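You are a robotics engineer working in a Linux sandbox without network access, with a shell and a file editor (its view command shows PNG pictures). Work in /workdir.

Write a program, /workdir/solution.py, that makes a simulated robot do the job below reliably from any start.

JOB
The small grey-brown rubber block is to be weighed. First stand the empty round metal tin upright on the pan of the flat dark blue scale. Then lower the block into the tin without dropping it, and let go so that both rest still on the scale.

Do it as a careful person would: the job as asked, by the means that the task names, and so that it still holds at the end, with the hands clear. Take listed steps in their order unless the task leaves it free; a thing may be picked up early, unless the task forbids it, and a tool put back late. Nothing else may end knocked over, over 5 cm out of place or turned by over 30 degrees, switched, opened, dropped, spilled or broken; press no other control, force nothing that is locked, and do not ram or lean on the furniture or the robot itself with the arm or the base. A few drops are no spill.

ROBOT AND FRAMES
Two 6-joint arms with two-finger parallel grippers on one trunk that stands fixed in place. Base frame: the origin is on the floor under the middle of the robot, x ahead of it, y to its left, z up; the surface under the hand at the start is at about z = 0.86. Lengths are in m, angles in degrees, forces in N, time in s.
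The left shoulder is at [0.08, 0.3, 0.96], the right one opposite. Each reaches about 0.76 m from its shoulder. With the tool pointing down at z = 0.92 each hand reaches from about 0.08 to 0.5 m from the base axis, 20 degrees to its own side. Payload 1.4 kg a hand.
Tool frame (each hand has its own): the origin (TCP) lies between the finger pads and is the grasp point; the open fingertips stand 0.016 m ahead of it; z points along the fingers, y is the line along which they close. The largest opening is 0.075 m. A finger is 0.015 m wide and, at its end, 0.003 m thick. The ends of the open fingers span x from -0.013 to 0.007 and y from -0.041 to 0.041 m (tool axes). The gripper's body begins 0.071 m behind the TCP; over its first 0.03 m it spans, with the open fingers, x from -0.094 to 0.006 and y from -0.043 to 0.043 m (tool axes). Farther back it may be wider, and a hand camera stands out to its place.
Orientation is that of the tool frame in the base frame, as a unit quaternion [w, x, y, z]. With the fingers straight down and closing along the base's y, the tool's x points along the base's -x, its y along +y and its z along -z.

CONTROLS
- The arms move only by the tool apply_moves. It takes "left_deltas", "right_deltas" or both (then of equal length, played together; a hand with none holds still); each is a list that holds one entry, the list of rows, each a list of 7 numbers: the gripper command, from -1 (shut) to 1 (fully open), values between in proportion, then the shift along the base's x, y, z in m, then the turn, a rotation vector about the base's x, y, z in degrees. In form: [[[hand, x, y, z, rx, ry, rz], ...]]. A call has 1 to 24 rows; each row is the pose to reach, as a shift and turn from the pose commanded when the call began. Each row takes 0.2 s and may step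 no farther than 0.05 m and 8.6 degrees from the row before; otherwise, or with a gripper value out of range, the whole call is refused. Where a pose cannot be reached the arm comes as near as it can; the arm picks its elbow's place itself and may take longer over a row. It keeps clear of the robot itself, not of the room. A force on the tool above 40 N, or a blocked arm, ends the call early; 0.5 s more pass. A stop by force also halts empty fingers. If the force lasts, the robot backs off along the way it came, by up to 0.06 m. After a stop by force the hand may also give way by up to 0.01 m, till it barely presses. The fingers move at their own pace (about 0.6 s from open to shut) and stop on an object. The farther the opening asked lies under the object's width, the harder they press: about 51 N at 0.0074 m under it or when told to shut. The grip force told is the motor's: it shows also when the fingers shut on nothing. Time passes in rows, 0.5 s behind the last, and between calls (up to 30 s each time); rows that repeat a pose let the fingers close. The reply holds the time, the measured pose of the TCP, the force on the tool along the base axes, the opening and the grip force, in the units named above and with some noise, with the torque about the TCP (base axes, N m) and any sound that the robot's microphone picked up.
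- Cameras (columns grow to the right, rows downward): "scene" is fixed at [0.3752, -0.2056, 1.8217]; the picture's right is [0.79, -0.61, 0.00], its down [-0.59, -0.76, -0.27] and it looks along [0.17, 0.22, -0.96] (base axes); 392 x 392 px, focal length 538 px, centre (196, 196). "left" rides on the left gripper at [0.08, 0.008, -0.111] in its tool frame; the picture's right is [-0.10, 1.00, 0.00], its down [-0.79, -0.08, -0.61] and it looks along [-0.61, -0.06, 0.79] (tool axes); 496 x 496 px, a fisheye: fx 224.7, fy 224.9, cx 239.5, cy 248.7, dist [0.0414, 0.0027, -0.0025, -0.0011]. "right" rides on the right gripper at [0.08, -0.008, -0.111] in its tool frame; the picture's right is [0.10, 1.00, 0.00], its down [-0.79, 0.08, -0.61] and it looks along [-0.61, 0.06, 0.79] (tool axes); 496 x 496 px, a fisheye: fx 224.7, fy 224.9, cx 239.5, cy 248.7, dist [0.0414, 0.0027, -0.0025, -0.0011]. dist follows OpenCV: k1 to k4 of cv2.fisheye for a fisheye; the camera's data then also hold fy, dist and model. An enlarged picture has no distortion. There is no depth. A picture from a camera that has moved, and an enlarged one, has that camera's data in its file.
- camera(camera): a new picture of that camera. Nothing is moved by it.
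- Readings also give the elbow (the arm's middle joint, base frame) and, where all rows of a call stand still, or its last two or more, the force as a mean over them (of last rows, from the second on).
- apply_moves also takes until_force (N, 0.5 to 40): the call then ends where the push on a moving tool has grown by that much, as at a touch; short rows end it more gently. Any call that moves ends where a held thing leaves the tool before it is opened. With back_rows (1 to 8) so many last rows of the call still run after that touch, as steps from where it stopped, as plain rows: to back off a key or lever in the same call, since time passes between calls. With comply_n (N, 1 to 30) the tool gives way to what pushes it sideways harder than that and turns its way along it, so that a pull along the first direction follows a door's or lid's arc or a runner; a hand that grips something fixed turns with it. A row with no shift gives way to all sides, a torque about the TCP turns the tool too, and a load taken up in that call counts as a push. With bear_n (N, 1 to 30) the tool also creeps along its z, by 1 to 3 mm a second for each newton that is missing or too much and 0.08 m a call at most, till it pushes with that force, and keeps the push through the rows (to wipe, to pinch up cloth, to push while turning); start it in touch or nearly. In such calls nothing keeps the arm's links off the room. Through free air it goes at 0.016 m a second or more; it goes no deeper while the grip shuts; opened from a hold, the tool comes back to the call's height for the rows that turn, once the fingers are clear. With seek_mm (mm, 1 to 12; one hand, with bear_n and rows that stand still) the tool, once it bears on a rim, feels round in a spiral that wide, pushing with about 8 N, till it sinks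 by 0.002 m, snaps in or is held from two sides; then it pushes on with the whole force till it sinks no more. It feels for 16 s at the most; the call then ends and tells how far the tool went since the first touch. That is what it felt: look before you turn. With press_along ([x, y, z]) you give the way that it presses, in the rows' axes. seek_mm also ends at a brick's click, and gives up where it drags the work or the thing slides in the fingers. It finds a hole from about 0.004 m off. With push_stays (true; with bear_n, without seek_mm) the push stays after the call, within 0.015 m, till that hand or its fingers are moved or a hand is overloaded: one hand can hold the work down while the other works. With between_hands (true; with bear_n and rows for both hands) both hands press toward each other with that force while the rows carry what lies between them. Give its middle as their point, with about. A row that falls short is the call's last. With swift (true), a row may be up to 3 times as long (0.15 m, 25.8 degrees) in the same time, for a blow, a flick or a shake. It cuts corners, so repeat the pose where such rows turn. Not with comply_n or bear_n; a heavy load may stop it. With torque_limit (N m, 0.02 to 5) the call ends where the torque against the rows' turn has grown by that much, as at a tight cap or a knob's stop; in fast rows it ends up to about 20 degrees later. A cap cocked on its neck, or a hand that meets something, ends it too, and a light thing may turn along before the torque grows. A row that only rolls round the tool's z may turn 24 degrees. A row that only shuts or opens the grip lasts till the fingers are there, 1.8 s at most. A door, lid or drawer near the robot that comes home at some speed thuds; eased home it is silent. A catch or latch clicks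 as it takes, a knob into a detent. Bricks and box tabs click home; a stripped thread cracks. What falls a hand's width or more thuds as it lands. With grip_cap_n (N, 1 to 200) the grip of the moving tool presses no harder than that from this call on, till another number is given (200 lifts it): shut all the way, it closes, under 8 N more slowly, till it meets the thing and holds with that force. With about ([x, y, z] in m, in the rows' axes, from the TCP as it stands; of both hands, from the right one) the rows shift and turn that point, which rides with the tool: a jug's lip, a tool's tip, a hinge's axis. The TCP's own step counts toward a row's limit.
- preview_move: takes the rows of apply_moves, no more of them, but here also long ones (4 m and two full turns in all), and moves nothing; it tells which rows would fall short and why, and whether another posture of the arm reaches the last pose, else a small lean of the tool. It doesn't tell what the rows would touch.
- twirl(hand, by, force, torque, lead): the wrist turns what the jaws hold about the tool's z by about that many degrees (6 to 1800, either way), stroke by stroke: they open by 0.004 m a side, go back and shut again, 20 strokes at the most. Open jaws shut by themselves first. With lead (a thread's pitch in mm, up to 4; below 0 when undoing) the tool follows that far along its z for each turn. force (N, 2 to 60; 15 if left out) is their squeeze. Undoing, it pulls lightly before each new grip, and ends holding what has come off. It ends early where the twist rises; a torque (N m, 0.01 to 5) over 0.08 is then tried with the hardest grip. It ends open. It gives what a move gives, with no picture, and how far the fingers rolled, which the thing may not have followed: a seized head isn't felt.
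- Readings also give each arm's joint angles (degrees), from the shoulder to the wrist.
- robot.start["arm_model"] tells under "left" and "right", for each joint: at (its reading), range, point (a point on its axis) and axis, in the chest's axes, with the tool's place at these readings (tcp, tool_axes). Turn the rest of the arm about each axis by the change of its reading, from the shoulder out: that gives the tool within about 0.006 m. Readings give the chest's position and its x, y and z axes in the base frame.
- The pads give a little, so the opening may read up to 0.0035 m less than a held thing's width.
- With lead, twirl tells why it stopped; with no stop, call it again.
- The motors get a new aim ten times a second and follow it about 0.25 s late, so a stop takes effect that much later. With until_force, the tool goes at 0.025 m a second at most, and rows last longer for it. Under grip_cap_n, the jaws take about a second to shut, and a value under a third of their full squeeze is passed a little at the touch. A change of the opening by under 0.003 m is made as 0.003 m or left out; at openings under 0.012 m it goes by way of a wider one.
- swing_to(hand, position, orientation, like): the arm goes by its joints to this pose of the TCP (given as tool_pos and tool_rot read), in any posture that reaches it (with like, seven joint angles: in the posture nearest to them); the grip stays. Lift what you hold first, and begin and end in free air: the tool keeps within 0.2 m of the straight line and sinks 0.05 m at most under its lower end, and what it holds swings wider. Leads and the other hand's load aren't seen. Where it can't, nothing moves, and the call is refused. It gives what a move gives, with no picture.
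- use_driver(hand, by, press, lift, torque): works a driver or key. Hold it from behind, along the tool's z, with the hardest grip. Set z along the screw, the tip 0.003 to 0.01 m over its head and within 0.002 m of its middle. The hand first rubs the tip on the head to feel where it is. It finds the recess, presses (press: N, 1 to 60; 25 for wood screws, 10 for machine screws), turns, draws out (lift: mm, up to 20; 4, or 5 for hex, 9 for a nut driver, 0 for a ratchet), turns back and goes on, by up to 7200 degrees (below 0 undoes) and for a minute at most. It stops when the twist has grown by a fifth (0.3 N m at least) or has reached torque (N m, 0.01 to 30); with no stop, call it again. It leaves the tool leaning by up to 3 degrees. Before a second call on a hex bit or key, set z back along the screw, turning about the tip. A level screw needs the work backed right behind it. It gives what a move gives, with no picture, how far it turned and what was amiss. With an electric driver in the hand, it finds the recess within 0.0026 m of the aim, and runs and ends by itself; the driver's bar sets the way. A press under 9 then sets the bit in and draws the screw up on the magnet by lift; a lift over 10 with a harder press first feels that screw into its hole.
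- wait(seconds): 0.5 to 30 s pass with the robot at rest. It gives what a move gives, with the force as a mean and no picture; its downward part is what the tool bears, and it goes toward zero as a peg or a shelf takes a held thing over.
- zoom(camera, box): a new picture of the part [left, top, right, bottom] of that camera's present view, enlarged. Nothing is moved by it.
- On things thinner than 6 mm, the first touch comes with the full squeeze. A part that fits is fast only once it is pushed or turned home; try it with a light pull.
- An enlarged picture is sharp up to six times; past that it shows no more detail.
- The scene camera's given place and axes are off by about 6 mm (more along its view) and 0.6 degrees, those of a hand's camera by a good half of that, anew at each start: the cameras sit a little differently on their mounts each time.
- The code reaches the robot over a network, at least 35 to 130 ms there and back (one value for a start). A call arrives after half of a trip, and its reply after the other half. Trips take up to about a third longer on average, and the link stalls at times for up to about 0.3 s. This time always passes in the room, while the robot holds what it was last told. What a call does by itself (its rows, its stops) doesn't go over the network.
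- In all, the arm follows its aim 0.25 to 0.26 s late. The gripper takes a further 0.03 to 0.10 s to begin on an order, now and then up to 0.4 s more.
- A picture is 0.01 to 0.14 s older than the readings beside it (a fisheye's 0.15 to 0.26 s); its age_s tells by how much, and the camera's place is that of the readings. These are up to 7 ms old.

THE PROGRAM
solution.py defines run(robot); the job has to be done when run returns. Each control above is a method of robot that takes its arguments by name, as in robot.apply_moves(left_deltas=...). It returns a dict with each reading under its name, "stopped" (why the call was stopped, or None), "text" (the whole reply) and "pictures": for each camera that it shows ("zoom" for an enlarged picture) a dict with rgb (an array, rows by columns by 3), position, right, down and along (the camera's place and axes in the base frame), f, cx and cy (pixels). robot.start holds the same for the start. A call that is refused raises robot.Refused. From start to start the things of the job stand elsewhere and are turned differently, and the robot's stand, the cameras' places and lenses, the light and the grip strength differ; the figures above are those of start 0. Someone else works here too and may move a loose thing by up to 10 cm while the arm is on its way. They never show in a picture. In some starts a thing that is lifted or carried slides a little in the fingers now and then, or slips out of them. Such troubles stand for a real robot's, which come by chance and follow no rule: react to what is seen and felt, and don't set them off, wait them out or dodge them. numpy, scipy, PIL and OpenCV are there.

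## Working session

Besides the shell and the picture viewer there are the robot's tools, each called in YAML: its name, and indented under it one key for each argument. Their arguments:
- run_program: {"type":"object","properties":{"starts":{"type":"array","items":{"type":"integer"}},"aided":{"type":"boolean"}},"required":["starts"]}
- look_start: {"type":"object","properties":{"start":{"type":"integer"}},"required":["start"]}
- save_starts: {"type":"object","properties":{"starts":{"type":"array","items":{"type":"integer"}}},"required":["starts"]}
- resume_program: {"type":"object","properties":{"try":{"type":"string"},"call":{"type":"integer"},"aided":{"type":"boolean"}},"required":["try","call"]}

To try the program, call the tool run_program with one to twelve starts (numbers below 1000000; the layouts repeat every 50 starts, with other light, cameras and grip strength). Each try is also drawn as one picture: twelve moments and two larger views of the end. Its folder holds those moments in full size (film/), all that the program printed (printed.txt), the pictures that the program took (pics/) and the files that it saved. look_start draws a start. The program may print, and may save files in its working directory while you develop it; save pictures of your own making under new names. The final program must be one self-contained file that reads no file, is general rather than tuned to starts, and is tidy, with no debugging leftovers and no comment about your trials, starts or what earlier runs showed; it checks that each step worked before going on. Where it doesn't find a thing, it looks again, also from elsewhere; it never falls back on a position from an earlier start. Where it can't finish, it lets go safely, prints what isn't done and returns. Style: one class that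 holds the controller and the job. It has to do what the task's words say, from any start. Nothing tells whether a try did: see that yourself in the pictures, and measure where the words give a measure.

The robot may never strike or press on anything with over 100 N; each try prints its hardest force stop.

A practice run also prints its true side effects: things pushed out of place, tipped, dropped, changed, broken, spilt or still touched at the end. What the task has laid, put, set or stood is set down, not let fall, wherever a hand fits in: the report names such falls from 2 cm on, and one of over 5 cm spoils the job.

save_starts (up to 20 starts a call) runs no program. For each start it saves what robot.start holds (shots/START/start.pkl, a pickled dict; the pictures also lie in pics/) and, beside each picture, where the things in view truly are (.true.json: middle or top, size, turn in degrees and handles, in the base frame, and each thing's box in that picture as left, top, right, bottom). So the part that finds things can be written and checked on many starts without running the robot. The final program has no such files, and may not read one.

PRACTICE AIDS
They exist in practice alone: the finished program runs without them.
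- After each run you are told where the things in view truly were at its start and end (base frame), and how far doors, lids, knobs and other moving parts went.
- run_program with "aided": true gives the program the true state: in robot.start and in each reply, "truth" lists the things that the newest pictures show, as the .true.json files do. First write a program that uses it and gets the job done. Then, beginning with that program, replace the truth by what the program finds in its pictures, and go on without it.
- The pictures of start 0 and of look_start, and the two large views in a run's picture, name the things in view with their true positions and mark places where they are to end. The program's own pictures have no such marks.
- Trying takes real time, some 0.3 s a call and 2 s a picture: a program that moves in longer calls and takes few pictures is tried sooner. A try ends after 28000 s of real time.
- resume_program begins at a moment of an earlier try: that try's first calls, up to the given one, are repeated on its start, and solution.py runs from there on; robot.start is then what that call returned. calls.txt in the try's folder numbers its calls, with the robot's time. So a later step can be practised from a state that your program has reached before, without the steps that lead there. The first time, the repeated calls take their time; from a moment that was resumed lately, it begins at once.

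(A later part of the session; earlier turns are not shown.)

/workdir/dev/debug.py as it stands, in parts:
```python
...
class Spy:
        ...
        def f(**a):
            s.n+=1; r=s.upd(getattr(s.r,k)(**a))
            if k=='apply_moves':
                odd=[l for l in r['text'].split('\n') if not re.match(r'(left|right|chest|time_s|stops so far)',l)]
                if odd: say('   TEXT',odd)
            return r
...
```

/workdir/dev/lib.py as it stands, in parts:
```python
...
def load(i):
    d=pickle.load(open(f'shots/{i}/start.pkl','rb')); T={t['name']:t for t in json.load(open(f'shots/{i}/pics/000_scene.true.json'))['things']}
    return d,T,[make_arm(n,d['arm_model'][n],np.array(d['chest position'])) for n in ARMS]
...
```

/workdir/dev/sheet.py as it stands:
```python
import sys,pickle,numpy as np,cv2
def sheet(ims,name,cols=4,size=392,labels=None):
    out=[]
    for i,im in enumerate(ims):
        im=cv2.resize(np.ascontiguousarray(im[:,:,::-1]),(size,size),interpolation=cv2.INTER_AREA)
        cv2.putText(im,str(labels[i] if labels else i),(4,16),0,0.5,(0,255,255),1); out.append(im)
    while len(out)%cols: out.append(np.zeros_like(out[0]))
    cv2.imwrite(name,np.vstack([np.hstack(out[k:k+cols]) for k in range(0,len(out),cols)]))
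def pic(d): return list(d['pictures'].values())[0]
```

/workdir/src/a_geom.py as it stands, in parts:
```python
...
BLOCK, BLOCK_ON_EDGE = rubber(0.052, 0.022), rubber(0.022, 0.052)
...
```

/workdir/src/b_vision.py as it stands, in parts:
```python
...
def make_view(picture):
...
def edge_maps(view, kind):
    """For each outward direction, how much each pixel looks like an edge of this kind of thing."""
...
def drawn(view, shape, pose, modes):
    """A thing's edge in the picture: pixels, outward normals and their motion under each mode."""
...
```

```bash
cd /workdir && cat src/e_ctl.py
```

```text
# ---------------------------------------------------------------- the robot

CRUISE = BENCH + 0.14
HEADROOM = 0.04  # under a load, as commanded: the arm sags by up to half of that
ROUNDS = 20


class Weighing:
    """The controller and the job. A step that goes wrong raises RuntimeError, and the job starts over from a new look."""

    def __init__(self, robot):
        self.robot = robot
        self.reading = robot.start
        chest = np.array(robot.start["chest position"])
        self.arms = [make_arm(name, robot.start["arm_model"][name], chest) for name in ARMS]
        for arm in self.arms:
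            arm.command = self.read_pose(arm)
        self.things, self.bare, self.front = {}, {}, None
        self.settings = 0  # how often the tin has been set on the pan
        self.leeway = 0.03  # how far from the pan's middle the empty tin may be left standing
        self.undone = ["tin", "block"]
        self.dead_ends = 0  # rounds in a row that didn't even lead to a plan

    # ------------------------------------------------------------ moving

    def read_pose(self, arm):
        w, x, y, z = self.reading[arm.name + "_tool_rot"]
        pose = shift(*self.reading[arm.name + "_tool_pos"])
        pose[:3, :3] = Rotation.from_quat([x, y, z, w]).as_matrix()
        return pose

    def pose(self, arm):
        return corrected(arm, self.read_pose(arm))

    def aim(self, arm):
        return corrected(arm, arm.command)

    def width(self, arm):
        return self.reading[arm.name + "_grip_width"]

    def holds(self, arm):
        return arm.load is not None and max(0.0015, arm.load.width - 0.01) < self.width(arm) < arm.load.width + 0.006

    def send(self, arm, commands):
        """Run through commanded poses, one a row."""
        grip = 2 * arm.opening / FULL_OPENING - 1
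        for first in range(0, len(commands), 24):
            batch = commands[first:first + 24]
            twists = [twist_between(arm.command, pose) for pose in batch]
            rows = [[grip, *t[:3].tolist(), *np.degrees(t[3:]).tolist()] for t in twists]
            self.reading = self.robot.apply_moves(**{arm.name + "_deltas": [rows]})
            if self.reading["stopped"]:
                pose = self.read_pose(arm)
                arm.command = shift(*turn(2, bearing(arm, pose))[:3, :3] @ SAG) @ pose
                raise RuntimeError(self.reading["stopped"])
            arm.command = batch[-1]
            if arm.load and not self.holds(arm):
                raise RuntimeError(f"the {arm.load.shape.name} is not in the fingers")

    def move(self, arm, *goals, pace=0.04):
        """Go through true poses, easing in and out, at no more than pace metres a row."""
        arm.parked = False
        path = [self.aim(arm)]
        for goal in goals:
            count = 2 + int(np.abs(twist_between(path[-1], goal) * [100, 100, 100, 20, 20, 20]).sum())
            path += [within_reach(arm, pose, 0.001) for pose in arc(arm, path[-1], goal, np.linspace(0, 1, count)[1:])]
        path = [arm.command, *corrected(arm, np.array(path[1:]), inverse=True)]
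        twists = np.array([twist_between(a, b) for a, b in zip(path, path[1:])])
        run = np.r_[0, np.cumsum(np.maximum(np.linalg.norm(twists[:, :3], axis=1) / pace,
                                            np.linalg.norm(twists[:, 3:], axis=1) / np.radians(7.5)) + 1e-9)]
        count = int(run[-1]) + 2
        speeds = np.minimum(1, 0.5 * np.minimum(np.arange(1, count + 1), np.arange(count, 0, -1)))
        marks = np.interp(np.cumsum(speeds) / speeds.sum() * run[-1], run, np.arange(len(run)))
        steps = np.minimum(marks.astype(int), len(twists) - 1)
        self.send(arm, [nudged(path[i], (mark - i) * twists[i]) for i, mark in zip(steps, marks)] + [path[-1]])

    def travel(self, arm, goal):
        """Take the empty hand to a pose, over the top of everything."""
        self.move(arm, *[within_reach(arm, lifted(pose, max(0, CRUISE - pose[2, 3]))) for pose in (self.aim(arm), goal)],
                  within_reach(arm, goal))

    def park(self, arm, outward=40):
        if arm.parked != outward:
            self.travel(arm, shift(*arm.base) @ turn(2, outward * arm.side) @ shift(0.28, 0, CRUISE + 0.03) @ hand_axes(20))
            arm.parked = outward

    def make_way(self, arm):
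        for other in self.arms:
            if other is not arm:
                self.park(other)

    def settle(self, arm, goal, tolerance=0.002):
        """Trim the command until the soft joints have really brought the tool to the goal."""
        goal = within_reach(arm, goal, 0.001)
        for gain in (1.0, 0.8, 0.8):
            miss = twist_between(self.pose(arm), goal)
            if np.linalg.norm(miss[:2]) < tolerance and -0.012 < miss[2] < 0.002:
                break
            self.move(arm, nudged(self.aim(arm), gain * miss * [1, 1, 0.7, 0.5, 0.5, 0.5]))

    def lower(self, arm, goal, beyond=0.0):
        """Feel down to the goal, or by beyond past it, until the tool is borne. Returns the height left over.

        The joints stick, most of all when they start, so a touch that comes early has to be a firmer one.
        """
        pressed, started = 0.0, False
        for _ in range(30):
            miss = twist_between(self.pose(arm), goal)
            height = -miss[2]
            limit = np.interp(height, [0.004, 0.01], [0.0065, 0.014]) if started else 0.022
            if height < 0.0015 - beyond or pressed > limit:
                break
            step = np.clip(height - 0.006, min(0.004, max(height + beyond, 0.002)), 0.012)
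            step = min(step, max(limit - pressed, 0.004))
            trim = miss * [0.7, 0.7, 0, 0.5, 0.5, 0.5] * (pressed < 0.003 or not started)
            self.move(arm, nudged(self.aim(arm), trim - [0, 0, step, 0, 0, 0]))
            gone = height - (self.pose(arm)[2, 3] - goal[2, 3])
            pressed, started = (0.0, True) if gone > 0.65 * step else (pressed + step - gone, started)
        if pressed > 0.004:
            self.move(arm, lifted(self.aim(arm), pressed - 0.002))
        return self.pose(arm)[2, 3] - goal[2, 3]

    def grip(self, arm, opening):
        arm.opening = min(opening, FULL_OPENING)
        self.send(arm, [arm.command] * 2)

    # ------------------------------------------------------------ looking

    def hand_view(self, arm, box=None):
        """A picture from a hand's camera, placed where that camera truly is."""
        if box is None:
            picture = self.robot.camera(camera=arm.name)["pictures"][arm.name]
        else:
            picture = self.robot.zoom(camera=arm.name, box=box)["pictures"]["zoom"]
        view = make_view(picture)
        view.pose = self.pose(arm) @ shift(*arm.mount) @ np.linalg.inv(self.read_pose(arm)) @ view.pose
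        return view

    def behind_hand(self, arm, view, with_load=True):
        """A mask of what the fingers and their load hide."""
        parts = [finger_points(part, self.width(arm), side)
                 for side in (1, -1) for part in (FINGER, np.vstack([FINGER[[0, -1]], FINGER_ROOT]))]
        if arm.load and with_load:
            parts.append(carried(arm.load.held, arm.load.shape.surface))
        return np.max([cover(view, carried(self.pose(arm), part)) for part in parts], 0)

    def calibrate(self, arm):
        """Find from the fingers how the camera sits on its mount, and from the scale how far the readings are off."""
        scale = self.things["scale"]
        self.make_way(arm)
        for back, aside, tilt in ((0.08, 0, 32), (0.15, 8, 25), (0.12, -8, 36)):
            arm.opening = FULL_OPENING
            self.travel(arm, shift(*arm.base) @ turn(2, bearing(arm, scale.pose) + aside)
                        @ shift(min(distance(arm, scale.pose), 0.58) - back, 0, CRUISE + 0.03) @ hand_axes(tilt))
            view, tool, read = self.hand_view(arm, [150, 160, 330, 340]), self.pose(arm), self.read_pose(arm)
            fingers = fit(view, FINGERS, tool, loose([0.003, 0.003, 0.005], [0.3] * 3, view.pose))
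            if fingers.match < 0.5:
                continue
            arm.mount = arm.mount + (np.linalg.inv(fingers.pose) @ tool)[:3, 3]
            view = self.hand_view(arm)
            seen = fit(view, SCALE, scale.pose, loose([0.01] * 3, [3] * 3, lever=scale.pose[:3, 3] - tool[:3, 3]),
                       self.behind_hand(arm, view))
            if seen.match > 0.4:
                error = twist_between(read, scale.pose @ np.linalg.inv(seen.pose) @ tool)
                arm.error = nudged(np.eye(4), (error.reshape(2, 3) @ turn(2, bearing(arm, read))[:3, :3]).ravel())
                arm.calibrated = True
                return
        raise RuntimeError(f"the {arm.name} hand's camera doesn't find the scale")

    def views(self):
        """Views of the work area: from above, then again with the arms elsewhere, then from the hands."""
        for outward in (40, 62):
            for arm in self.arms:
                self.park(arm, outward)
            yield make_view(self.robot.camera(camera="scene")["pictures"]["scene"])
        for arm in self.arms:
            self.make_way(arm)
            for inward, radius in ((10, 0.42), (35, 0.47)):
                self.travel(arm, shift(*arm.base) @ turn(2, -inward * arm.side) @ shift(radius, 0, CRUISE + 0.05) @ hand_axes(25))
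                view = self.hand_view(arm)
                view.free &= 1 - self.behind_hand(arm, view)
                yield view

    def survey(self):
        """Find the scale, the tin and the block afresh."""
        found, views = {}, []
        for view in self.views():
            views.append(view)
            unsearched = [view]
            for name in [name for name in LIES if name not in found]:
                for where in unsearched:
                    seen = search(where, name, found)
                    if seen:
                        found[name] = self.faced(where, seen) if name == "scale" else seen
                        break
                else:
                    break
                unsearched = views
            else:
                self.things = found
                self.front = self.front or min(carried(t.pose, t.shape.surface)[:, 0].min() for t in found.values())
                self.bare = {name: empty_places(views[0], name, found, self.front) for name in ("tin", "block")}
                return
        raise RuntimeError(f"the {name} can't be found")

    def faced(self, view, scale):
        """The scale with its x axis pointing away from its display."""
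        poses = [scale.pose @ turn(2, half) for half in (0, 180)]
        known = self.things.get("scale")
        if known is None:
            scale.pose = max(poses, key=lambda pose: patch(view, pose @ shift(*DISPLAY_MIDDLE), [0.01, 0.03], 0.022).mean())
            return scale
        scale.pose = max(poses, key=lambda pose: pose[:3, 0] @ known.pose[:3, 0])
        return known if np.linalg.norm(scale.pose[:3, 3] - known.pose[:3, 3]) < 0.005 else scale

    def look_at(self, arm, view, known, stray):
        """A close sighting of a thing, which has to lie within stray of where it was seen before."""
        name, hidden = known.shape.name, self.behind_hand(arm, view)
        lean = 1.2 if lean_of(known.pose) < 4 else 7
        modes = loose([0.008, 0.008, 0.004], [lean, lean, {"scale": 1.5, "tin": 0, "block": 5}[name]],
                      lever=known.pose[:3, 3] - middle_of(known))
        seen = max((fit(view, shape, known.pose, modes, hidden) for shape in LIES[name]), key=lambda s: s.match)
        if (seen.match < LEAST_CLOSE_MATCH[name] or seen.shape is not known.shape
                or np.linalg.norm(middle_of(seen) - middle_of(known)) > stray):
            raise RuntimeError(f"the {name} is not where it was")
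        return seen

    def look_at_load(self, arm, view):
        """Find how the held thing sits in the fingers by now."""
        load, tool = arm.load, self.pose(arm)
        guess = tool @ load.held
        if load.shape is TIN:
            shape, hidden, degrees = TIN, 0, [2.5, 7, 0]
        else:
            shape = rubber(self.width(arm) + 0.001, load.shape.size[2])
            hidden, degrees = self.behind_hand(arm, view, with_load=False), [1.5, 7, 1.5]
        seen = fit(view, shape, guess, loose([0.005, 0.001, 0.005], degrees, guess, guess[:3, 3] - tool[:3, 3]), hidden)
        if seen.match < LEAST_CLOSE_MATCH[shape.name]:
            raise RuntimeError(f"the {shape.name} doesn't sit right in the fingers")
        load.held = np.linalg.inv(tool) @ seen.pose

    # ------------------------------------------------------------ handling

    def pick(self, step):
        arm, way, name = step.arm, step.way, step.name
        self.make_way(arm)
        arm.opening = way.opening
        back = 0.035 if name == "tin" else 0.01
        self.travel(arm, lifted(self.things[name].pose @ step.grasp @ shift(z=-back), 0.06 - 0.8 * back))
        thing = self.look_at(arm, self.hand_view(arm), self.things[name], 0.028)
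        grasp = thing.pose @ step.grasp
        if slack(arm, grasp) < -0.008:
            raise RuntimeError(f"the {name} is out of reach")
        self.move(arm, lifted(grasp, 0.022), pace=0.02)
        self.settle(arm, lifted(grasp, 0.026), 0.005)
        self.look_at(arm, self.hand_view(arm), thing, 0.009)
        if self.lower(arm, grasp) > 0.007:
            raise RuntimeError(f"the fingers don't get down round the {name}")
        self.grip(arm, 0)
        origin = shift(*thing.pose[:3, 3]) @ turn(2, yaw_of(thing.pose) + step.spin)
        arm.load = SimpleNamespace(shape=thing.shape, width=way.width, hold=way.hold, held=np.linalg.inv(way.hold),
                                   origin=origin)
        if not self.holds(arm):
            raise RuntimeError(f"the fingers didn't catch the {name}")
        self.move(arm, lifted(origin @ way.hold, HEADROOM), pace=0.015)
        self.look_at_load(arm, self.hand_view(arm))

    def carry(self, arm, tool):
        """Take the load to a pose of the tool, no higher than it takes to clear the other things."""
        load, lifts = arm.load, np.arange(0, 0.12, 0.005)
        foot = carried(load.held, load.shape.surface[load.shape.surface[:, 2] == 0])
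        balls = np.vstack([hand_balls(load.width), np.c_[foot, np.zeros(len(foot))]])
        route = np.array([within_reach(arm, pose) for pose in arc(arm, self.aim(arm), tool, np.linspace(0, 1, 25))])
        obstacles = others(self.things, load.shape.name)
        room = clearance(shift(z=lifts)[:, None] @ route, balls, obstacles)
        heights = uniform_filter1d(maximum_filter1d(lifts[np.minimum(room, HEADROOM).argmax(0)], 9), 5)
        self.move(arm, *(shift(z=heights) @ route), tool, pace=0.03)

    def setting_pose(self, arm, goal, in_tin):
        """The tool's pose that puts the load on the goal, as level as the arm can hold it there."""
        load = arm.load
        level = goal @ np.linalg.inv(load.held)
        nominal = twist_between(level, goal @ load.hold)[3:]
        options = []
        for part in np.linspace(0, 1, 6):
            tool = nudged(level, np.r_[0, 0, 0, part * nominal])
            surface = carried(tool @ load.held, load.shape.surface)
            tool[:3, 3] += goal[:3, 3] - np.r_[surface[:, :2].mean(0), surface[:, 2].min()]
            spare = min(slack(arm, tool), slack(arm, lifted(tool, 0.05 * in_tin)) + TIPPING_GAIN)
            room = clearance(tool, hand_balls(load.width), [self.things["scale"]])
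            tilt = np.degrees(np.arccos(-tool[2, 2]))
            cost = (lean_of(tool @ load.held) / 4) ** 2 + in_tin * tightness(tilt)
            options.append((cost + (max(0.004 - spare, 0) / 0.002) ** 2 + (max(0.008 - room, 0) / 0.003) ** 2, tool))
        return min(options, key=lambda option: option[0])[1]

    def place(self, step):
        arm, goal = step.arm, step.goal
        in_tin = step.final and step.name == "block"
        rise = TIN.size[2] + 0.024 if in_tin else HEADROOM
        self.carry(arm, lifted(self.setting_pose(arm, goal, in_tin), rise))
        for _ in range(3):
            for look in range(2 if in_tin else 1):
                view = self.hand_view(arm)
                self.look_at_load(arm, view)
                if step.final:
                    goal = self.goal_as_seen(arm, view, step)
                tool = self.setting_pose(arm, goal, in_tin)
                self.settle(arm, lifted(tool, rise - 0.012), 0.002 if in_tin else 0.005)
            if self.lower(arm, tool, beyond=0.012) < 0.014:
                return self.release(arm)
            self.move(arm, lifted(tool, rise + 0.01), pace=0.015)
        raise RuntimeError(f"the {step.name} doesn't go down to its place")

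    def goal_as_seen(self, arm, view, step):
        """The step's goal, moved along with the hand camera's sighting of the scale or the tin."""
        name = "scale" if step.name == "tin" else "tin"
        known = self.things[name]
        seen = self.look_at(arm, view, known, 0.035)
        if name == "tin":
            return shift(*middle_of(seen) - middle_of(known)) @ step.goal
        return shift(*(seen.pose @ np.linalg.inv(known.pose) @ step.goal)[:3, 3] - step.goal[:3, 3]) @ step.goal

    def release(self, arm):
        """Open the fingers a little and draw them out upward."""
        wall = self.width(arm) < 0.01
        arm.load = None
        self.grip(arm, self.width(arm) + (0.024 if wall else 0.012))
        self.move(arm, lifted(self.aim(arm) @ shift(z=-0.008), 0.07), pace=0.015)

    def let_go(self, arm):
        """After a setback: put back what is still held, and free the hand."""
        if self.holds(arm):
            tool = self.setting_pose(arm, arm.load.origin, False)
            self.move(arm, lifted(self.aim(arm), 0.04), pace=0.015)
            self.carry(arm, lifted(tool, 0.035))
            self.lower(arm, tool, beyond=0.03)
        if not arm.parked:
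            self.release(arm)

    # ------------------------------------------------------------ the job

    def plan(self):
        """The next step. A tin on the pan is moved again if it stands badly, or out of reach for the block."""
        names = self.undone[:1]
        if names == ["block"] and self.settings < 3:
            aside = np.linalg.norm(off_middle(self.things["scale"], self.things["tin"].pose))
            names.insert(0 if aside > self.leeway else 1, "tin")
        for name in names:
            step = plan_step(name, self.arms, self.things, self.bare)
            if step and np.linalg.norm((step.goal - self.things[name].pose)[:3, 3]) > 0.012:
                return step
        raise RuntimeError(f"no way is found to move the {self.undone[0]}")

    def work(self):
        """Look at how things stand, and do the next step."""
        self.dead_ends += 1
        self.free_hands()
        self.survey()
        things = self.things
        self.undone = ["tin"] * (not is_on_pan(things)) + ["block"] * (not is_in_tin(things))
        if not self.undone:
            return
        for arm in self.arms:
            if not arm.calibrated:
                self.calibrate(arm)
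        step = self.plan()
        self.dead_ends = 0
        step.arm.failures.append((step.name, step.way.tilt))
        self.pick(step)
        self.place(step)
        for arm in self.arms:
            arm.failures.clear()
        if step.name == "tin" and step.final:
            self.settings += 1
            self.leeway = np.linalg.norm(off_middle(things["scale"], step.goal)) + 0.02

    def free_hands(self):
        for arm in self.arms:
            if arm.troubled:
                self.let_go(arm)
                arm.troubled = False
        for arm in self.arms:
            self.park(arm)

    def attempt(self, action):
        try:
            action()
            return True
        except (RuntimeError, self.robot.Refused) as setback:
            print("Setback:", setback)
            for arm in self.arms:
                arm.troubled = not arm.parked
            return False

    def run(self):
        for _ in range(ROUNDS):
            self.attempt(self.work)
            if not self.undone or self.dead_ends == 3:
                break
        if not any(self.attempt(self.free_hands) for _ in range(3)):
            print("Not done: the hands are not clear.")
        for name in self.undone:
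            print(f"Not done: the {name} was not seen to rest", "on the pan." if name == "tin" else "in the tin.")
        if not self.undone:
            print("The tin stands on the pan, with the block in it.")


def run(robot):
    Weighing(robot).run()
```

```bash
cd /workdir && cat dev/show.py dev/lib.py dev/debug.py && cat runs/018_start76/dbg.txt | cut -c1-220 | head -80; python dev/show.py 018_start76:14,24
```

```text
exec(open('dev/lib.py').read())
# usage: show.py run[:views] ...   draws fits on views
ims=[];lab=[]
for a in sys.argv[1:]:
    run,_,idx=a.partition(':'); PICS,FITS=pickle.load(open(f'runs/{run}/log.pkl','rb'))
    for n in ([int(i) for i in idx.split(',')] if idx else range(len(PICS))):
        v=make_view(PICS[n]); im=cv2.resize(np.ascontiguousarray(PICS[n]['rgb']),None,fx=2,fy=2,interpolation=cv2.INTER_CUBIC); t=''
        F=[f for f in FITS if f['view']==n]
        for name in('scale','tin','block','fingers'):
            G=[f for f in F if f['name']==name]
            if not G: continue
            f=max(G,key=lambda f:f['match']); v.pose=f['vpose']
            sh={'scale':SCALE,'tin':TIN,'fingers':FINGERS}.get(name) or rubber(*f['size'][1:])
            paint(im,v,SimpleNamespace(shape=sh,pose=f['pose']),{'scale':(255,255,0),'tin':(255,0,0)}.get(name,(0,255,0)),2); t+=' %s%.2f'%(name[0],f['match'])
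        if v.dist is not None: im=im[60:760,130:830]
        ims.append(im); lab.append(f'{run[4:]}:{n}{t}')
sheet(ims,'v.png',4,490,lab)
import sys,pickle,json,time,glob; sys.path.insert(0,'dev')
for f in sorted(glob.glob('src/[a-d]_*.py')): exec(open(f).read())
from sheet import sheet
np.set_printoptions(suppress=True,precision=3,linewidth=220)
NAME={'scale':'bench scale','tin':'tack tin','block':'crepe rubber block'}
SH={'scale':SCALE,'tin':TIN,'block':BLOCK}
def tp(T,k):
    t=T[NAME[k]]; return shift(t['centre'][0],t['centre'][1],t['centre'][2]-SH[k].size[2]/2)@turn(2,0 if k=='tin' else t['yaw']+(90 if k=='scale' else 0))
def tthings(T): return {k:SimpleNamespace(shape=SH[k],pose=tp(T,k)) for k in NAME}
def load(i):
    d=pickle.load(open(f'shots/{i}/start.pkl','rb')); T={t['name']:t for t in json.load(open(f'shots/{i}/pics/000_scene.true.json'))['things']}
    return d,T,[make_arm(n,d['arm_model'][n],np.array(d['chest position'])) for n in ARMS]
def paint(im,view,thing,col,k=1):
    p=drawn(view,thing.shape,thing.pose,np.eye(6)[:1])[0]
    for q in p: cv2.circle(im,tuple(np.round((q+0.5)*k-0.5).astype(int).tolist()),1,col,-1)


# ======== development wrapper
import pickle,time,re
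NAME={'scale':'bench scale','tin':'tack tin','block':'crepe rubber block'}
np.set_printoptions(suppress=True,precision=3,linewidth=200)
MM=np.array([1e3,1e3,1e3,57.3,57.3,57.3])
LOG=open('dbg.txt','w'); FITS=[]; _fit=fit
def say(*a): print(*a,file=LOG,flush=True)
def fit(view,shape,guess,modes,hidden=0):
    r=_fit(view,shape,guess,modes,hidden)
    FITS.append(dict(view=getattr(view,'n',None),vpose=view.pose.copy(),name=shape.name,size=getattr(shape,'size',None),guess=guess,modes=modes,pose=r.pose.copy(),match=r.match,hidden=np.packbits(hidden) if np.ndim(hidden) else None))
    if view.dist is not None or shape is FINGERS: say('     fit',getattr(view,'n',None),shape.name,'m%.2f sh%.2f su%.1f'%(r.match,r.shown,r.surprise),(twist_between(guess,r.pose)*MM).round(1))
    return r
PICS=[]; _mv=make_view
def make_view(p):
    v=_mv(p); v.n=len(PICS); PICS.append(p); return v
class Spy:
    def __init__(s,robot): s.r=robot; s.start=robot.start; s.Refused=robot.Refused; s.truth={}; s.n=0; s.upd(robot.start)
    def upd(s,r):
        for t in r.get('truth',[]): s.truth[t['name']]=t
        return r
    def __getattr__(s,k):
        def f(**a):
            s.n+=1; r=s.upd(getattr(s.r,k)(**a))
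            if k=='apply_moves':
                odd=[l for l in r['text'].split('\n') if not re.match(r'(left|right|chest|time_s|stops so far)',l)]
                if odd: say('   TEXT',odd)
            return r
        return f
    def tell(s):
        return ' '.join(f"{k}{s.truth[NAME[k]]['centre']}t{s.truth[NAME[k]]['tilt']}f{s.truth[NAME[k]]['foot_top_z'][0]}" for k in('tin','block') if NAME[k] in s.truth)
class X(Weighing):
    def st(s,arm,tag):
        say(f"  [{s.robot.n} {s.reading['time_s']:.0f}s] {tag} {arm.name[0]} w{s.width(arm)} F{s.reading[arm.name+'_contact_force']} tcp{s.pose(arm)[:3,3].round(4)} lag{(twist_between(arm.command,s.read_pose(arm))*MM).round(1)[:3]} sl{slack(arm,s.aim(arm))*1e3:.0f}",s.robot.tell())
    def send(s,arm,c):
        try: super().send(arm,c)
        finally: s.st(arm,'send%d'%len(c))
    def survey(s):
        try: super().survey()
        finally: say('SURVEY',{k:(middle_of(t).round(3).tolist(),round(float(yaw_of(t.pose))),round(float(lean_of(t.pose))),round(float(t.match),2),float(t.shape.size[2])) for k,t in s.things.items()},{k:len(b) for k,b in s.bare.items()})
    def calibrate(s,arm):
        super().calibrate(arm); say('CALIB',arm.name,(arm.mount*1e3).round(1),(twist_between(np.eye(4),arm.error)*MM).round(1))
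    def pick(s,p):
        G=s.things[p.name].pose@p.grasp
        m=f"STEP {p.name} {p.arm.name} c{p.cost:.1f} tilt{p.way.tilt} lean{np.degrees(np.arcsin(abs(G[2,1]))):.0f} final {p.final} goal{p.goal[:3,3].round(3)} sl{slack(p.arm,G)*1e3:.0f}/{slack(p.arm,p.goal@p.way.hold)*1e3:.0f}"
        say(m); print(m); super().pick(p)
    def lower(s,arm,goal,beyond=0.0):
        say(' LOWER to',goal[:3,3].round(4)); r=super().lower(arm,goal,beyond); say(' LOWERED',(twist_between(goal,s.pose(arm))*MM).round(1)); return r
    def look_at_load(s,arm,view):
        super().look_at_load(arm,view); say(' LOAD',(twist_between(np.eye(4),arm.load.hold@arm.load.held)*MM).round(1),'seen',middle_of(SimpleNamespace(shape=arm.load.shape,pose=s.pose(arm)@arm.load.held)))
    def look_at(s,arm,view,known,stray):
        r=super().look_at(arm,view,known,stray); say(' SEEN',known.shape.name,middle_of(r),'off %.0f'%(1e3*np.linalg.norm(middle_of(r)-middle_of(known))),stray); return r
    def work(s):
        try: return super().work()
        except Exception as e: say('SETBACK',e); raise
def run(robot):
    t=time.process_time()
    try: X(Spy(robot)).run()
    finally: pickle.dump((PICS,FITS),open('log.pkl','wb')); say('cpu',time.process_time()-t)
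  [1 3s] send12 l w0.0749 F[2.5, -0.3, 1.7] tcp[0.273 0.48  1.03 ] lag[-1.3 -0.1 -0.5] sl36 tin[0.655, -0.265, 0.885]t0f0.86 block[0.374, -0.249, 0.871]t0f0.86
  [2 6s] send11 r w0.0749 F[1.6, -0.3, 0.5] tcp[ 0.277 -0.48   1.028] lag[ 2.1 -0.1 -1.8] sl36 tin[0.655, -0.265, 0.885]t0f0.86 block[0.374, -0.249, 0.871]t0f0.86
SURVEY {'scale': ([0.58, -0.044, 0.871], 0, 0, 0.61, 0.022), 'tin': ([0.654, -0.259, 0.885], 0, 0, 0.79, 0.05), 'block': ([0.372, -0.243, 0.871], -91, 0, 0.53, 0.022)} {'tin': 48, 'block': 61}
  [4 12s] send16 l w0.0749 F[-8.1, 5.8, -5.6] tcp[0.475 0.029 1.033] lag[-1.4  4.4  2.6] sl13 tin[0.655, -0.265, 0.885]t0f0.86 block[0.374, -0.249, 0.871]t0f0.86
     fit 1 fingers m0.66 sh0.86 su1.3 [ 0.8  1.4  3.5 -0.  -0.1  0. ]
     fit 2 scale m0.54 sh1.00 su1.1 [  2.9 -12.1   6.2  -0.6  -1.5  -1.3]
CALIB left [ 1.8 -1.6  3. ] [-4.6  6.3 -2.5 -0.3  1.6  1.3]
  [7 16s] send16 l w0.0749 F[2.8, 0.6, 1.6] tcp[0.279 0.481 1.03 ] lag[ 4.6  0.5 -0.5] sl38 tin[0.655, -0.265, 0.885]t0f0.86 block[0.374, -0.249, 0.871]t0f0.86
  [8 20s] send15 r w0.0749 F[-5.6, -2.9, -4.6] tcp[ 0.507 -0.081  1.032] lag[-1.6 -1.7  2.2] sl14 tin[0.655, -0.265, 0.885]t0f0.86 block[0.374, -0.249, 0.871]t0f0.86
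     fit 3 fingers m0.68 sh0.87 su1.0 [ 0.3 -0.1  2.4 -0.2  0.  -0. ]
     fit 4 scale m0.57 sh1.00 su1.6 [ 7.5  2.6 11.3 -0.6 -3.2  2.7]
CALIB right [1.5 0.2 1.9] [-0.6 -0.4 -7.5  1.9  2.6 -2.7]
STEP tin right c4.1 tilt38 lean6 final True goal[ 0.573 -0.056  0.882] sl37/44
  [11 25s] send10 r w0.0442 F[6.5, 0.5, 1.5] tcp[ 0.622 -0.306  0.955] lag[-1.6  4.4 -5.5] sl32 tin[0.655, -0.265, 0.885]t0f0.86 block[0.374, -0.249, 0.871]t0f0.86
     fit 5 tin m0.72 sh0.99 su1.6 [ -0.5 -10.7   2.3  -0.9  -0.    0. ]
 SEEN tin [ 0.654 -0.269  0.887] off 11 0.028
  [13 27s] send5 r w0.0442 F[-7.2, 0.5, -1.7] tcp[ 0.64  -0.318  0.927] lag[-4.5  4.   1.1] sl28 tin[0.655, -0.265, 0.885]t0f0.86 block[0.374, -0.249, 0.871]t0f0.86
  [14 28s] send3 r w0.0442 F[-7.7, 1.1, -1.2] tcp[ 0.648 -0.322  0.932] lag[-1.   4.3  3.8] sl24 tin[0.655, -0.265, 0.885]t0f0.86 block[0.374, -0.249, 0.871]t0f0.86
     fit 6 tin m0.75 sh0.96 su0.3 [-0.1  0.4 -0.9  0.2 -0.1 -0. ]
 SEEN tin [ 0.654 -0.269  0.886] off 1 0.009
 LOWER to [ 0.644 -0.322  0.904]
  [16 30s] send3 r w0.0442 F[1.7, 0.6, 0.9] tcp[ 0.647 -0.324  0.921] lag[0.7 2.4 4.7] sl29 tin[0.655, -0.265, 0.885]t0f0.86 block[0.374, -0.249, 0.871]t0f0.86
  [17 31s] send3 r w0.0442 F[3.9, 0.2, 1.4] tcp[ 0.645 -0.324  0.905] lag[-0.   1.2 -0.1] sl34 tin[0.655, -0.265, 0.885]t0f0.86 block[0.374, -0.249, 0.871]t0f0.86
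 LOWERED [ 0.1 -1.8  1.1 -0.2  0.4 -0.1]
  [18 33s] send2 r w0.0042 F[0.2, -0.6, 0.3] tcp[ 0.645 -0.323  0.906] lag[0.6 2.  0.4] sl34 tin[0.658, -0.27, 0.885]t0f0.86 block[0.374, -0.249, 0.871]t0f0.86
  [19 34s] send5 r w0.0042 F[-6.7, 0.5, -2.3] tcp[ 0.643 -0.322  0.943] lag[-1.2  0.8  0. ] sl20 tin[0.655, -0.269, 0.923]t0f0.898 block[0.374, -0.249, 0.871]t0f0.86
     fit 7 tin m0.65 sh1.00 su1.8 [ 2.4 -2.4 -3.1 -0.5 -1.   0. ]
 LOAD [ 2.8 -1.9 -3.1 -0.3 -1.1 -0. ] seen [ 0.654 -0.271  0.924]
INJECT drop 6 11
  [21 37s] send6 r w0.0042 F[13.1, 1.8, 3.3] tcp[ 0.621 -0.193  0.962] lag[ -0.6  -2.6 -10.7] sl14 tin[0.616, -0.144, 0.94]t2f0.912 block[0.374, -0.249, 0.871]t0f0.86
  [23 39s] send3 r w0.0 F[10.9, 3.6, 3.6] tcp[ 0.592 -0.112  0.965] lag[-0.   0.3 -6.7] sl19 tin[0.613, -0.145, 0.907]t0f0.882 block[0.374, -0.249, 0.871]t0f0.86
SETBACK the tin is not in the fingers
  [24 40s] send2 r w0.024 F[2.8, 2.0, -0.2] tcp[ 0.592 -0.112  0.965] lag[-0.2  0.6 -7. ] sl19 tin[0.613, -0.145, 0.907]t0f0.882 block[0.374, -0.249, 0.871]t0f0.86
  [25 43s] send8 r w0.024 F[6.7, 2.2, 2.2] tcp[ 0.568 -0.121  1.041] lag[ 4.6  1.9 -7.6] sl1 tin[0.613, -0.145, 0.907]t0f0.882 block[0.374, -0.249, 0.871]t0f0.86
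  [26 46s] send15 r w0.024 F[2.2, -0.3, 0.9] tcp[ 0.28  -0.479  1.031] lag[5.8 0.7 1.3] sl38 tin[0.613, -0.145, 0.907]t0f0.882 block[0.374, -0.249, 0.871]t0f0.86
SURVEY {'scale': ([0.58, -0.044, 0.871], 0, 0, 0.61, 0.022), 'tin': ([0.61, -0.138, 0.907], 0, 0, 0.77, 0.05), 'block': ([0.372, -0.243, 0.871], -91, 0, 0.53, 0.022)} {'tin': 48, 'block': 60}
STEP tin right c4.7 tilt30 lean6 final True goal[ 0.573 -0.056  0.882] sl26/31
  [28 54s] send14 r w0.0442 F[-4.1, -1.2, -0.6] tcp[ 0.582 -0.191  0.988] lag[-1.4 -0.2  3.1] sl11 tin[0.613, -0.145, 0.907]t0f0.882 block[0.374, -0.249, 0.871]t0f0.86
     fit 9 tin m0.70 sh1.00 su1.2 [-0.2 -5.2  1.8 -1.1 -0.3  0. ]
 SEEN tin [ 0.61  -0.143  0.909] off 5 0.028
  [30 56s] send5 r w0.0442 F[-0.1, 1.0, 1.9] tcp[ 0.601 -0.192  0.955] lag[0.4 3.1 7.5] sl17 tin[0.613, -0.145, 0.907]t0f0.882 block[0.374, -0.249, 0.871]t0f0.86
     fit 10 tin m0.70 sh0.95 su0.4 [ 1.1 -2.6 -0.3 -0.1  0.1 -0. ]
 SEEN tin [ 0.611 -0.145  0.908] off 3 0.009
 LOWER to [ 0.601 -0.195  0.926]
  [32 57s] send3 r w0.0442 F[8.3, 2.8, 3.6] tcp[ 0.602 -0.195  0.942] lag[1.1 2.8 6.2] sl22 tin[0.613, -0.145, 0.907]t0f0.882 block[0.374, -0.249, 0.871]t0f0.86
  [33 58s] send3 r w0.0442 F[3.5, 1.1, 2.1] tcp[ 0.6   -0.195  0.926] lag[0.3 3.2 0.1] sl26 tin[0.613, -0.145, 0.907]t0f0.882 block[0.374, -0.249, 0.871]t0f0.86
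 LOWERED [-0.5  0.6 -0.1 -0.1  0.5  0.1]
  [34 60s] send2 r w0.0042 F[-6.0, -1.3, -0.8] tcp[ 0.599 -0.195  0.927] lag[-0.7  2.3  1.2] sl26 tin[0.612, -0.145, 0.907]t0f0.882 block[0.374, -0.249, 0.871]t0f0.86
  [35 62s] send5 r w0.0042 F[-7.5, -2.1, -3.7] tcp[ 0.6   -0.196  0.966] lag[-1.3 -0.   1.4] sl8 tin[0.612, -0.145, 0.947]t1f0.921 block[0.374, -0.249, 0.871]t0f0.86
     fit 11 tin m0.68 sh1.00 su1.8 [ 2.4 -1.6 -1.3  0.6 -0.2  0. ]
 LOAD [ 2.7 -1.2 -1.3  0.7 -0.1 -0. ] seen [ 0.611 -0.145  0.948]
  [37 64s] send6 r w0.0042 F[13.6, 4.5, 2.7] tcp[ 0.569 -0.107  0.955] lag[-0.7  0.9 -9.6] sl12 tin[0.573, -0.059, 0.934]t1f0.907 block[0.374, -0.249, 0.871]t0f0.86
     fit 12 tin m0.61 sh1.00 su0.2 [-0.1 -0.4 -0.5 -0.3  0.1  0. ]
 LOAD [ 2.6 -1.6 -1.9  0.4 -0.   0. ] seen [ 0.571 -0.055  0.936]
     fit 12 scale m0.59 sh0.39 su0.4 [-0.7 -1.2  0.7  0.2  0.2 -0.1]
 SEEN scale [ 0.58  -0.046  0.872] off 2 0.035
 LOWER to [ 0.569 -0.109  0.926]
  [39 66s] send3 r w0.0042 F[2.9, 1.4, -0.5] tcp[ 0.568 -0.108  0.942] lag[ -1.7   0.5 -10.8] sl22 tin[0.572, -0.06, 0.921]t1f0.894 block[0.374, -0.249, 0.871]t0f0.86
  [40 67s] send3 r w0.0042 F[5.2, 2.3, 1.7] tcp[ 0.569 -0.109  0.933] lag[-1.5  0.5 -9.5] sl28 tin[0.573, -0.059, 0.912]t0f0.886 block[0.374, -0.249, 0.871]t0f0.86
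  [41 68s] send3 r w0.0042 F[6.4, 3.4, 0.9] tcp[ 0.569 -0.109  0.929] lag[-1.7 -0.2 -9.9] sl31 tin[0.573, -0.06, 0.908]t0f0.882 block[0.374, -0.249, 0.871]t0f0.86
  [42 70s] send3 r w0.0042 F[6.2, 2.9, 1.5] tcp[ 0.57  -0.109  0.928] lag[-1.4 -0.3 -6.3] sl33 tin[0.573, -0.059, 0.908]t1f0.882 block[0.374, -0.249, 0.871]t0f0.86
  [43 71s] send3 r w0.0042 F[7.3, 1.9, 2.8] tcp[ 0.57  -0.109  0.928] lag[-1.4 -0.1 -2.3] sl35 tin[0.573, -0.059, 0.908]t1f0.882 block[0.374, -0.249, 0.871]t0f0.86
  [44 72s] send3 r w0.0042 F[1.8, 0.9, -0.8] tcp[ 0.569 -0.109  0.929] lag[-1.5 -0.2 -7.7] sl33 tin[0.573, -0.059, 0.908]t1f0.882 block[0.374, -0.249, 0.871]t0f0.86
 LOWERED [ 0.2 -0.2  2.7  0.2 -0.8 -0. ]
  [45 73s] send2 r w0.0282 F[1.0, 0.7, -2.0] tcp[ 0.569 -0.109  0.929] lag[-1.5 -0.2 -7.6] sl33 tin[0.574, -0.059, 0.907]t0f0.882 block[0.374, -0.249, 0.871]t0f0.86
  [46 76s] send8 r w0.0282 F[3.2, 0.4, 1.3] tcp[ 0.561 -0.112  1.012] lag[ 0.  -0.5 -1. ] sl2 tin[0.574, -0.059, 0.907]t0f0.882 block[0.374, -0.249, 0.871]t0f0.86
  [47 79s] send15 r w0.0282 F[3.3, -0.3, 1.5] tcp[ 0.277 -0.482  1.03 ] lag[ 2.3 -2.   0.2] sl38 tin[0.574, -0.059, 0.907]t0f0.882 block[0.374, -0.249, 0.871]t0f0.86
SURVEY {'scale': ([0.58, -0.044, 0.871], 0, 0, 0.61, 0.022), 'tin': ([0.573, -0.052, 0.907], 0, 0, 0.71, 0.05), 'block': ([0.372, -0.243, 0.871], -91, 0, 0.53, 0.022)} {'tin': 48, 'block': 60}
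STEP block right c3.0 tilt34 lean0 final True goal[ 0.573 -0.052  0.886] sl44/30
  [49 86s] send21 r w0.0749 F[0.8, -0.1, 1.7] tcp[ 0.374 -0.251  0.944] lag[ 1.5 -2.6  3.4] sl37 tin[0.574, -0.059, 0.907]t0f0.882 block[0.374, -0.249, 0.871]t0f0.86
     fit 14 block m0.19 sh1.00 su1.2 [ 4.9 -3.2 -3.6 -0.2 -0.1 -0.4]
     fit 14 block m0.06 sh1.00 su0.7 [-1.6 -4.9 -0.8  0.   0.  -1.2]
SETBACK the block is not where it was
  [51 88s] send2 r w0.0749 F[1.3, -0.1, 0.9] tcp[ 0.373 -0.251  0.944] lag[ 1.4 -2.6  3.3] sl37 tin[0.574, -0.059, 0.907]t0f0.882 block[0.374, -0.249, 0.871]t0f0.86
  [52 90s] send8 r w0.0749 F[3.6, -0.5, 1.9] tcp[ 0.354 -0.255  1.017] lag[ 1.2  0.7 -0.6] sl1 tin[0.574, -0.059, 0.907]t0f0.882 block[0.374, -0.249, 0.871]t0f0.86
  [53 95s] send20 r w0.0749 F[-1.7, 3.5, -4.8] tcp[ 0.274 -0.479  1.028] lag[-0.2  1.  -1.5] sl38 tin[0.574, -0.059, 0.907]t0f0.882 block[0.374, -0.249, 0.871]t0f0.86
SURVEY {'scale': ([0.58, -0.044, 0.871], 0, 0, 0.61, 0.022), 'tin': ([0.573, -0.052, 0.907], 0, 0, 0.71, 0.05), 'block': ([0.372, -0.243, 0.871], -91, 0, 0.53, 0.022)} {'tin': 48, 'block': 59}
STEP block right c4.0 tilt30 lean0 final True goal[ 0.573 -0.052  0.886] sl48/14
  [55 102s] send21 r w0.0749 F[-2.1, -1.3, 0.3] tcp[ 0.372 -0.25   0.946] lag[-0.2 -1.4  4.8] sl38 tin[0.574, -0.059, 0.907]t0f0.882 block[0.374, -0.249, 0.871]t0f0.86
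     fit 16 block m0.19 sh1.00 su1.1 [ 5.3 -2.1 -3.2 -0.3 -0.2 -0.2]
```

View /workdir/v.png

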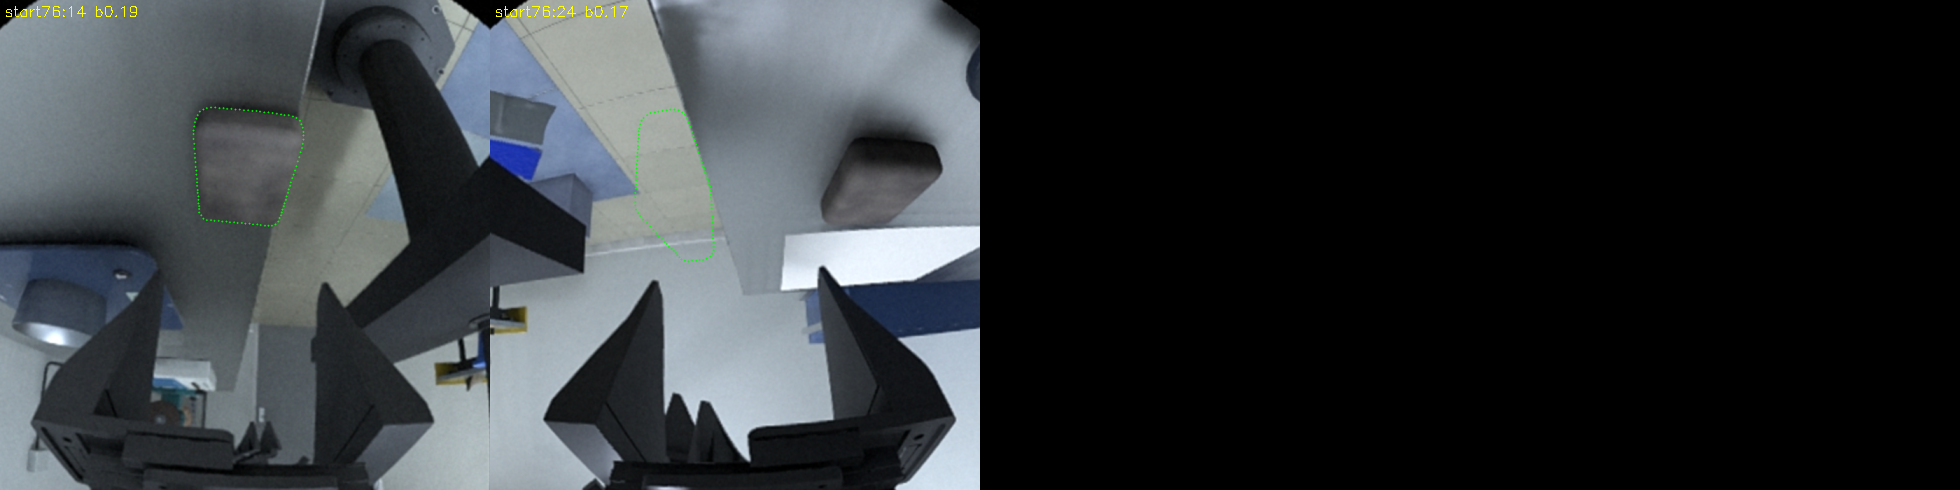

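```bash
cd /workdir && cat > dev/t_edge.py <<'E'
exec(open('dev/lib.py').read())
PICS,FITS=pickle.load(open('runs/018_start76/log.pkl','rb'))
ims=[]
for n in (14,16):
    v=make_view(PICS[n]); f=max([f for f in FITS if f['view']==n],key=lambda f:f['match']); v.pose=f['vpose']
    px,nr,_=drawn(v,BLOCK,f['pose'],np.eye(6)[:1])
    x0,y0=(px.min(0)-20).astype(int); x1,y1=(px.max(0)+20).astype(int)
    crop=lambda a:cv2.resize(np.ascontiguousarray(a[y0:y1,x0:x1]),None,fx=4,fy=4,interpolation=cv2.INTER_NEAREST)
    ims.append(crop(np.clip(v.rgb*1.8,0,255).astype(np.uint8)))
    s=cv2.GaussianBlur(v.rgb,(0,0),1.3)
    rb=np.log((s[...,0]+12)/(s[...,2]+12)); rg=np.log((s[...,0]+12)/(s[...,1]+12))
    for a in (rb,rg): ims.append(crop(cv2.cvtColor(np.clip(128+a*700,0,255).astype(np.uint8),cv2.COLOR_GRAY2RGB)))
    ims.append(crop(cv2.cvtColor(np.clip(edge_maps(v,'block').max(0)*255,0,255).astype(np.uint8),cv2.COLOR_GRAY2RGB)))
    print(v.rgb[int(px[:,1].mean()),int(px[:,0].mean())])
sheet(ims,'v.png',4,450,['']*len(ims))
E
python dev/t_edge.py
```

```text
[93. 93. 95.]
[82. 85. 87.]
```

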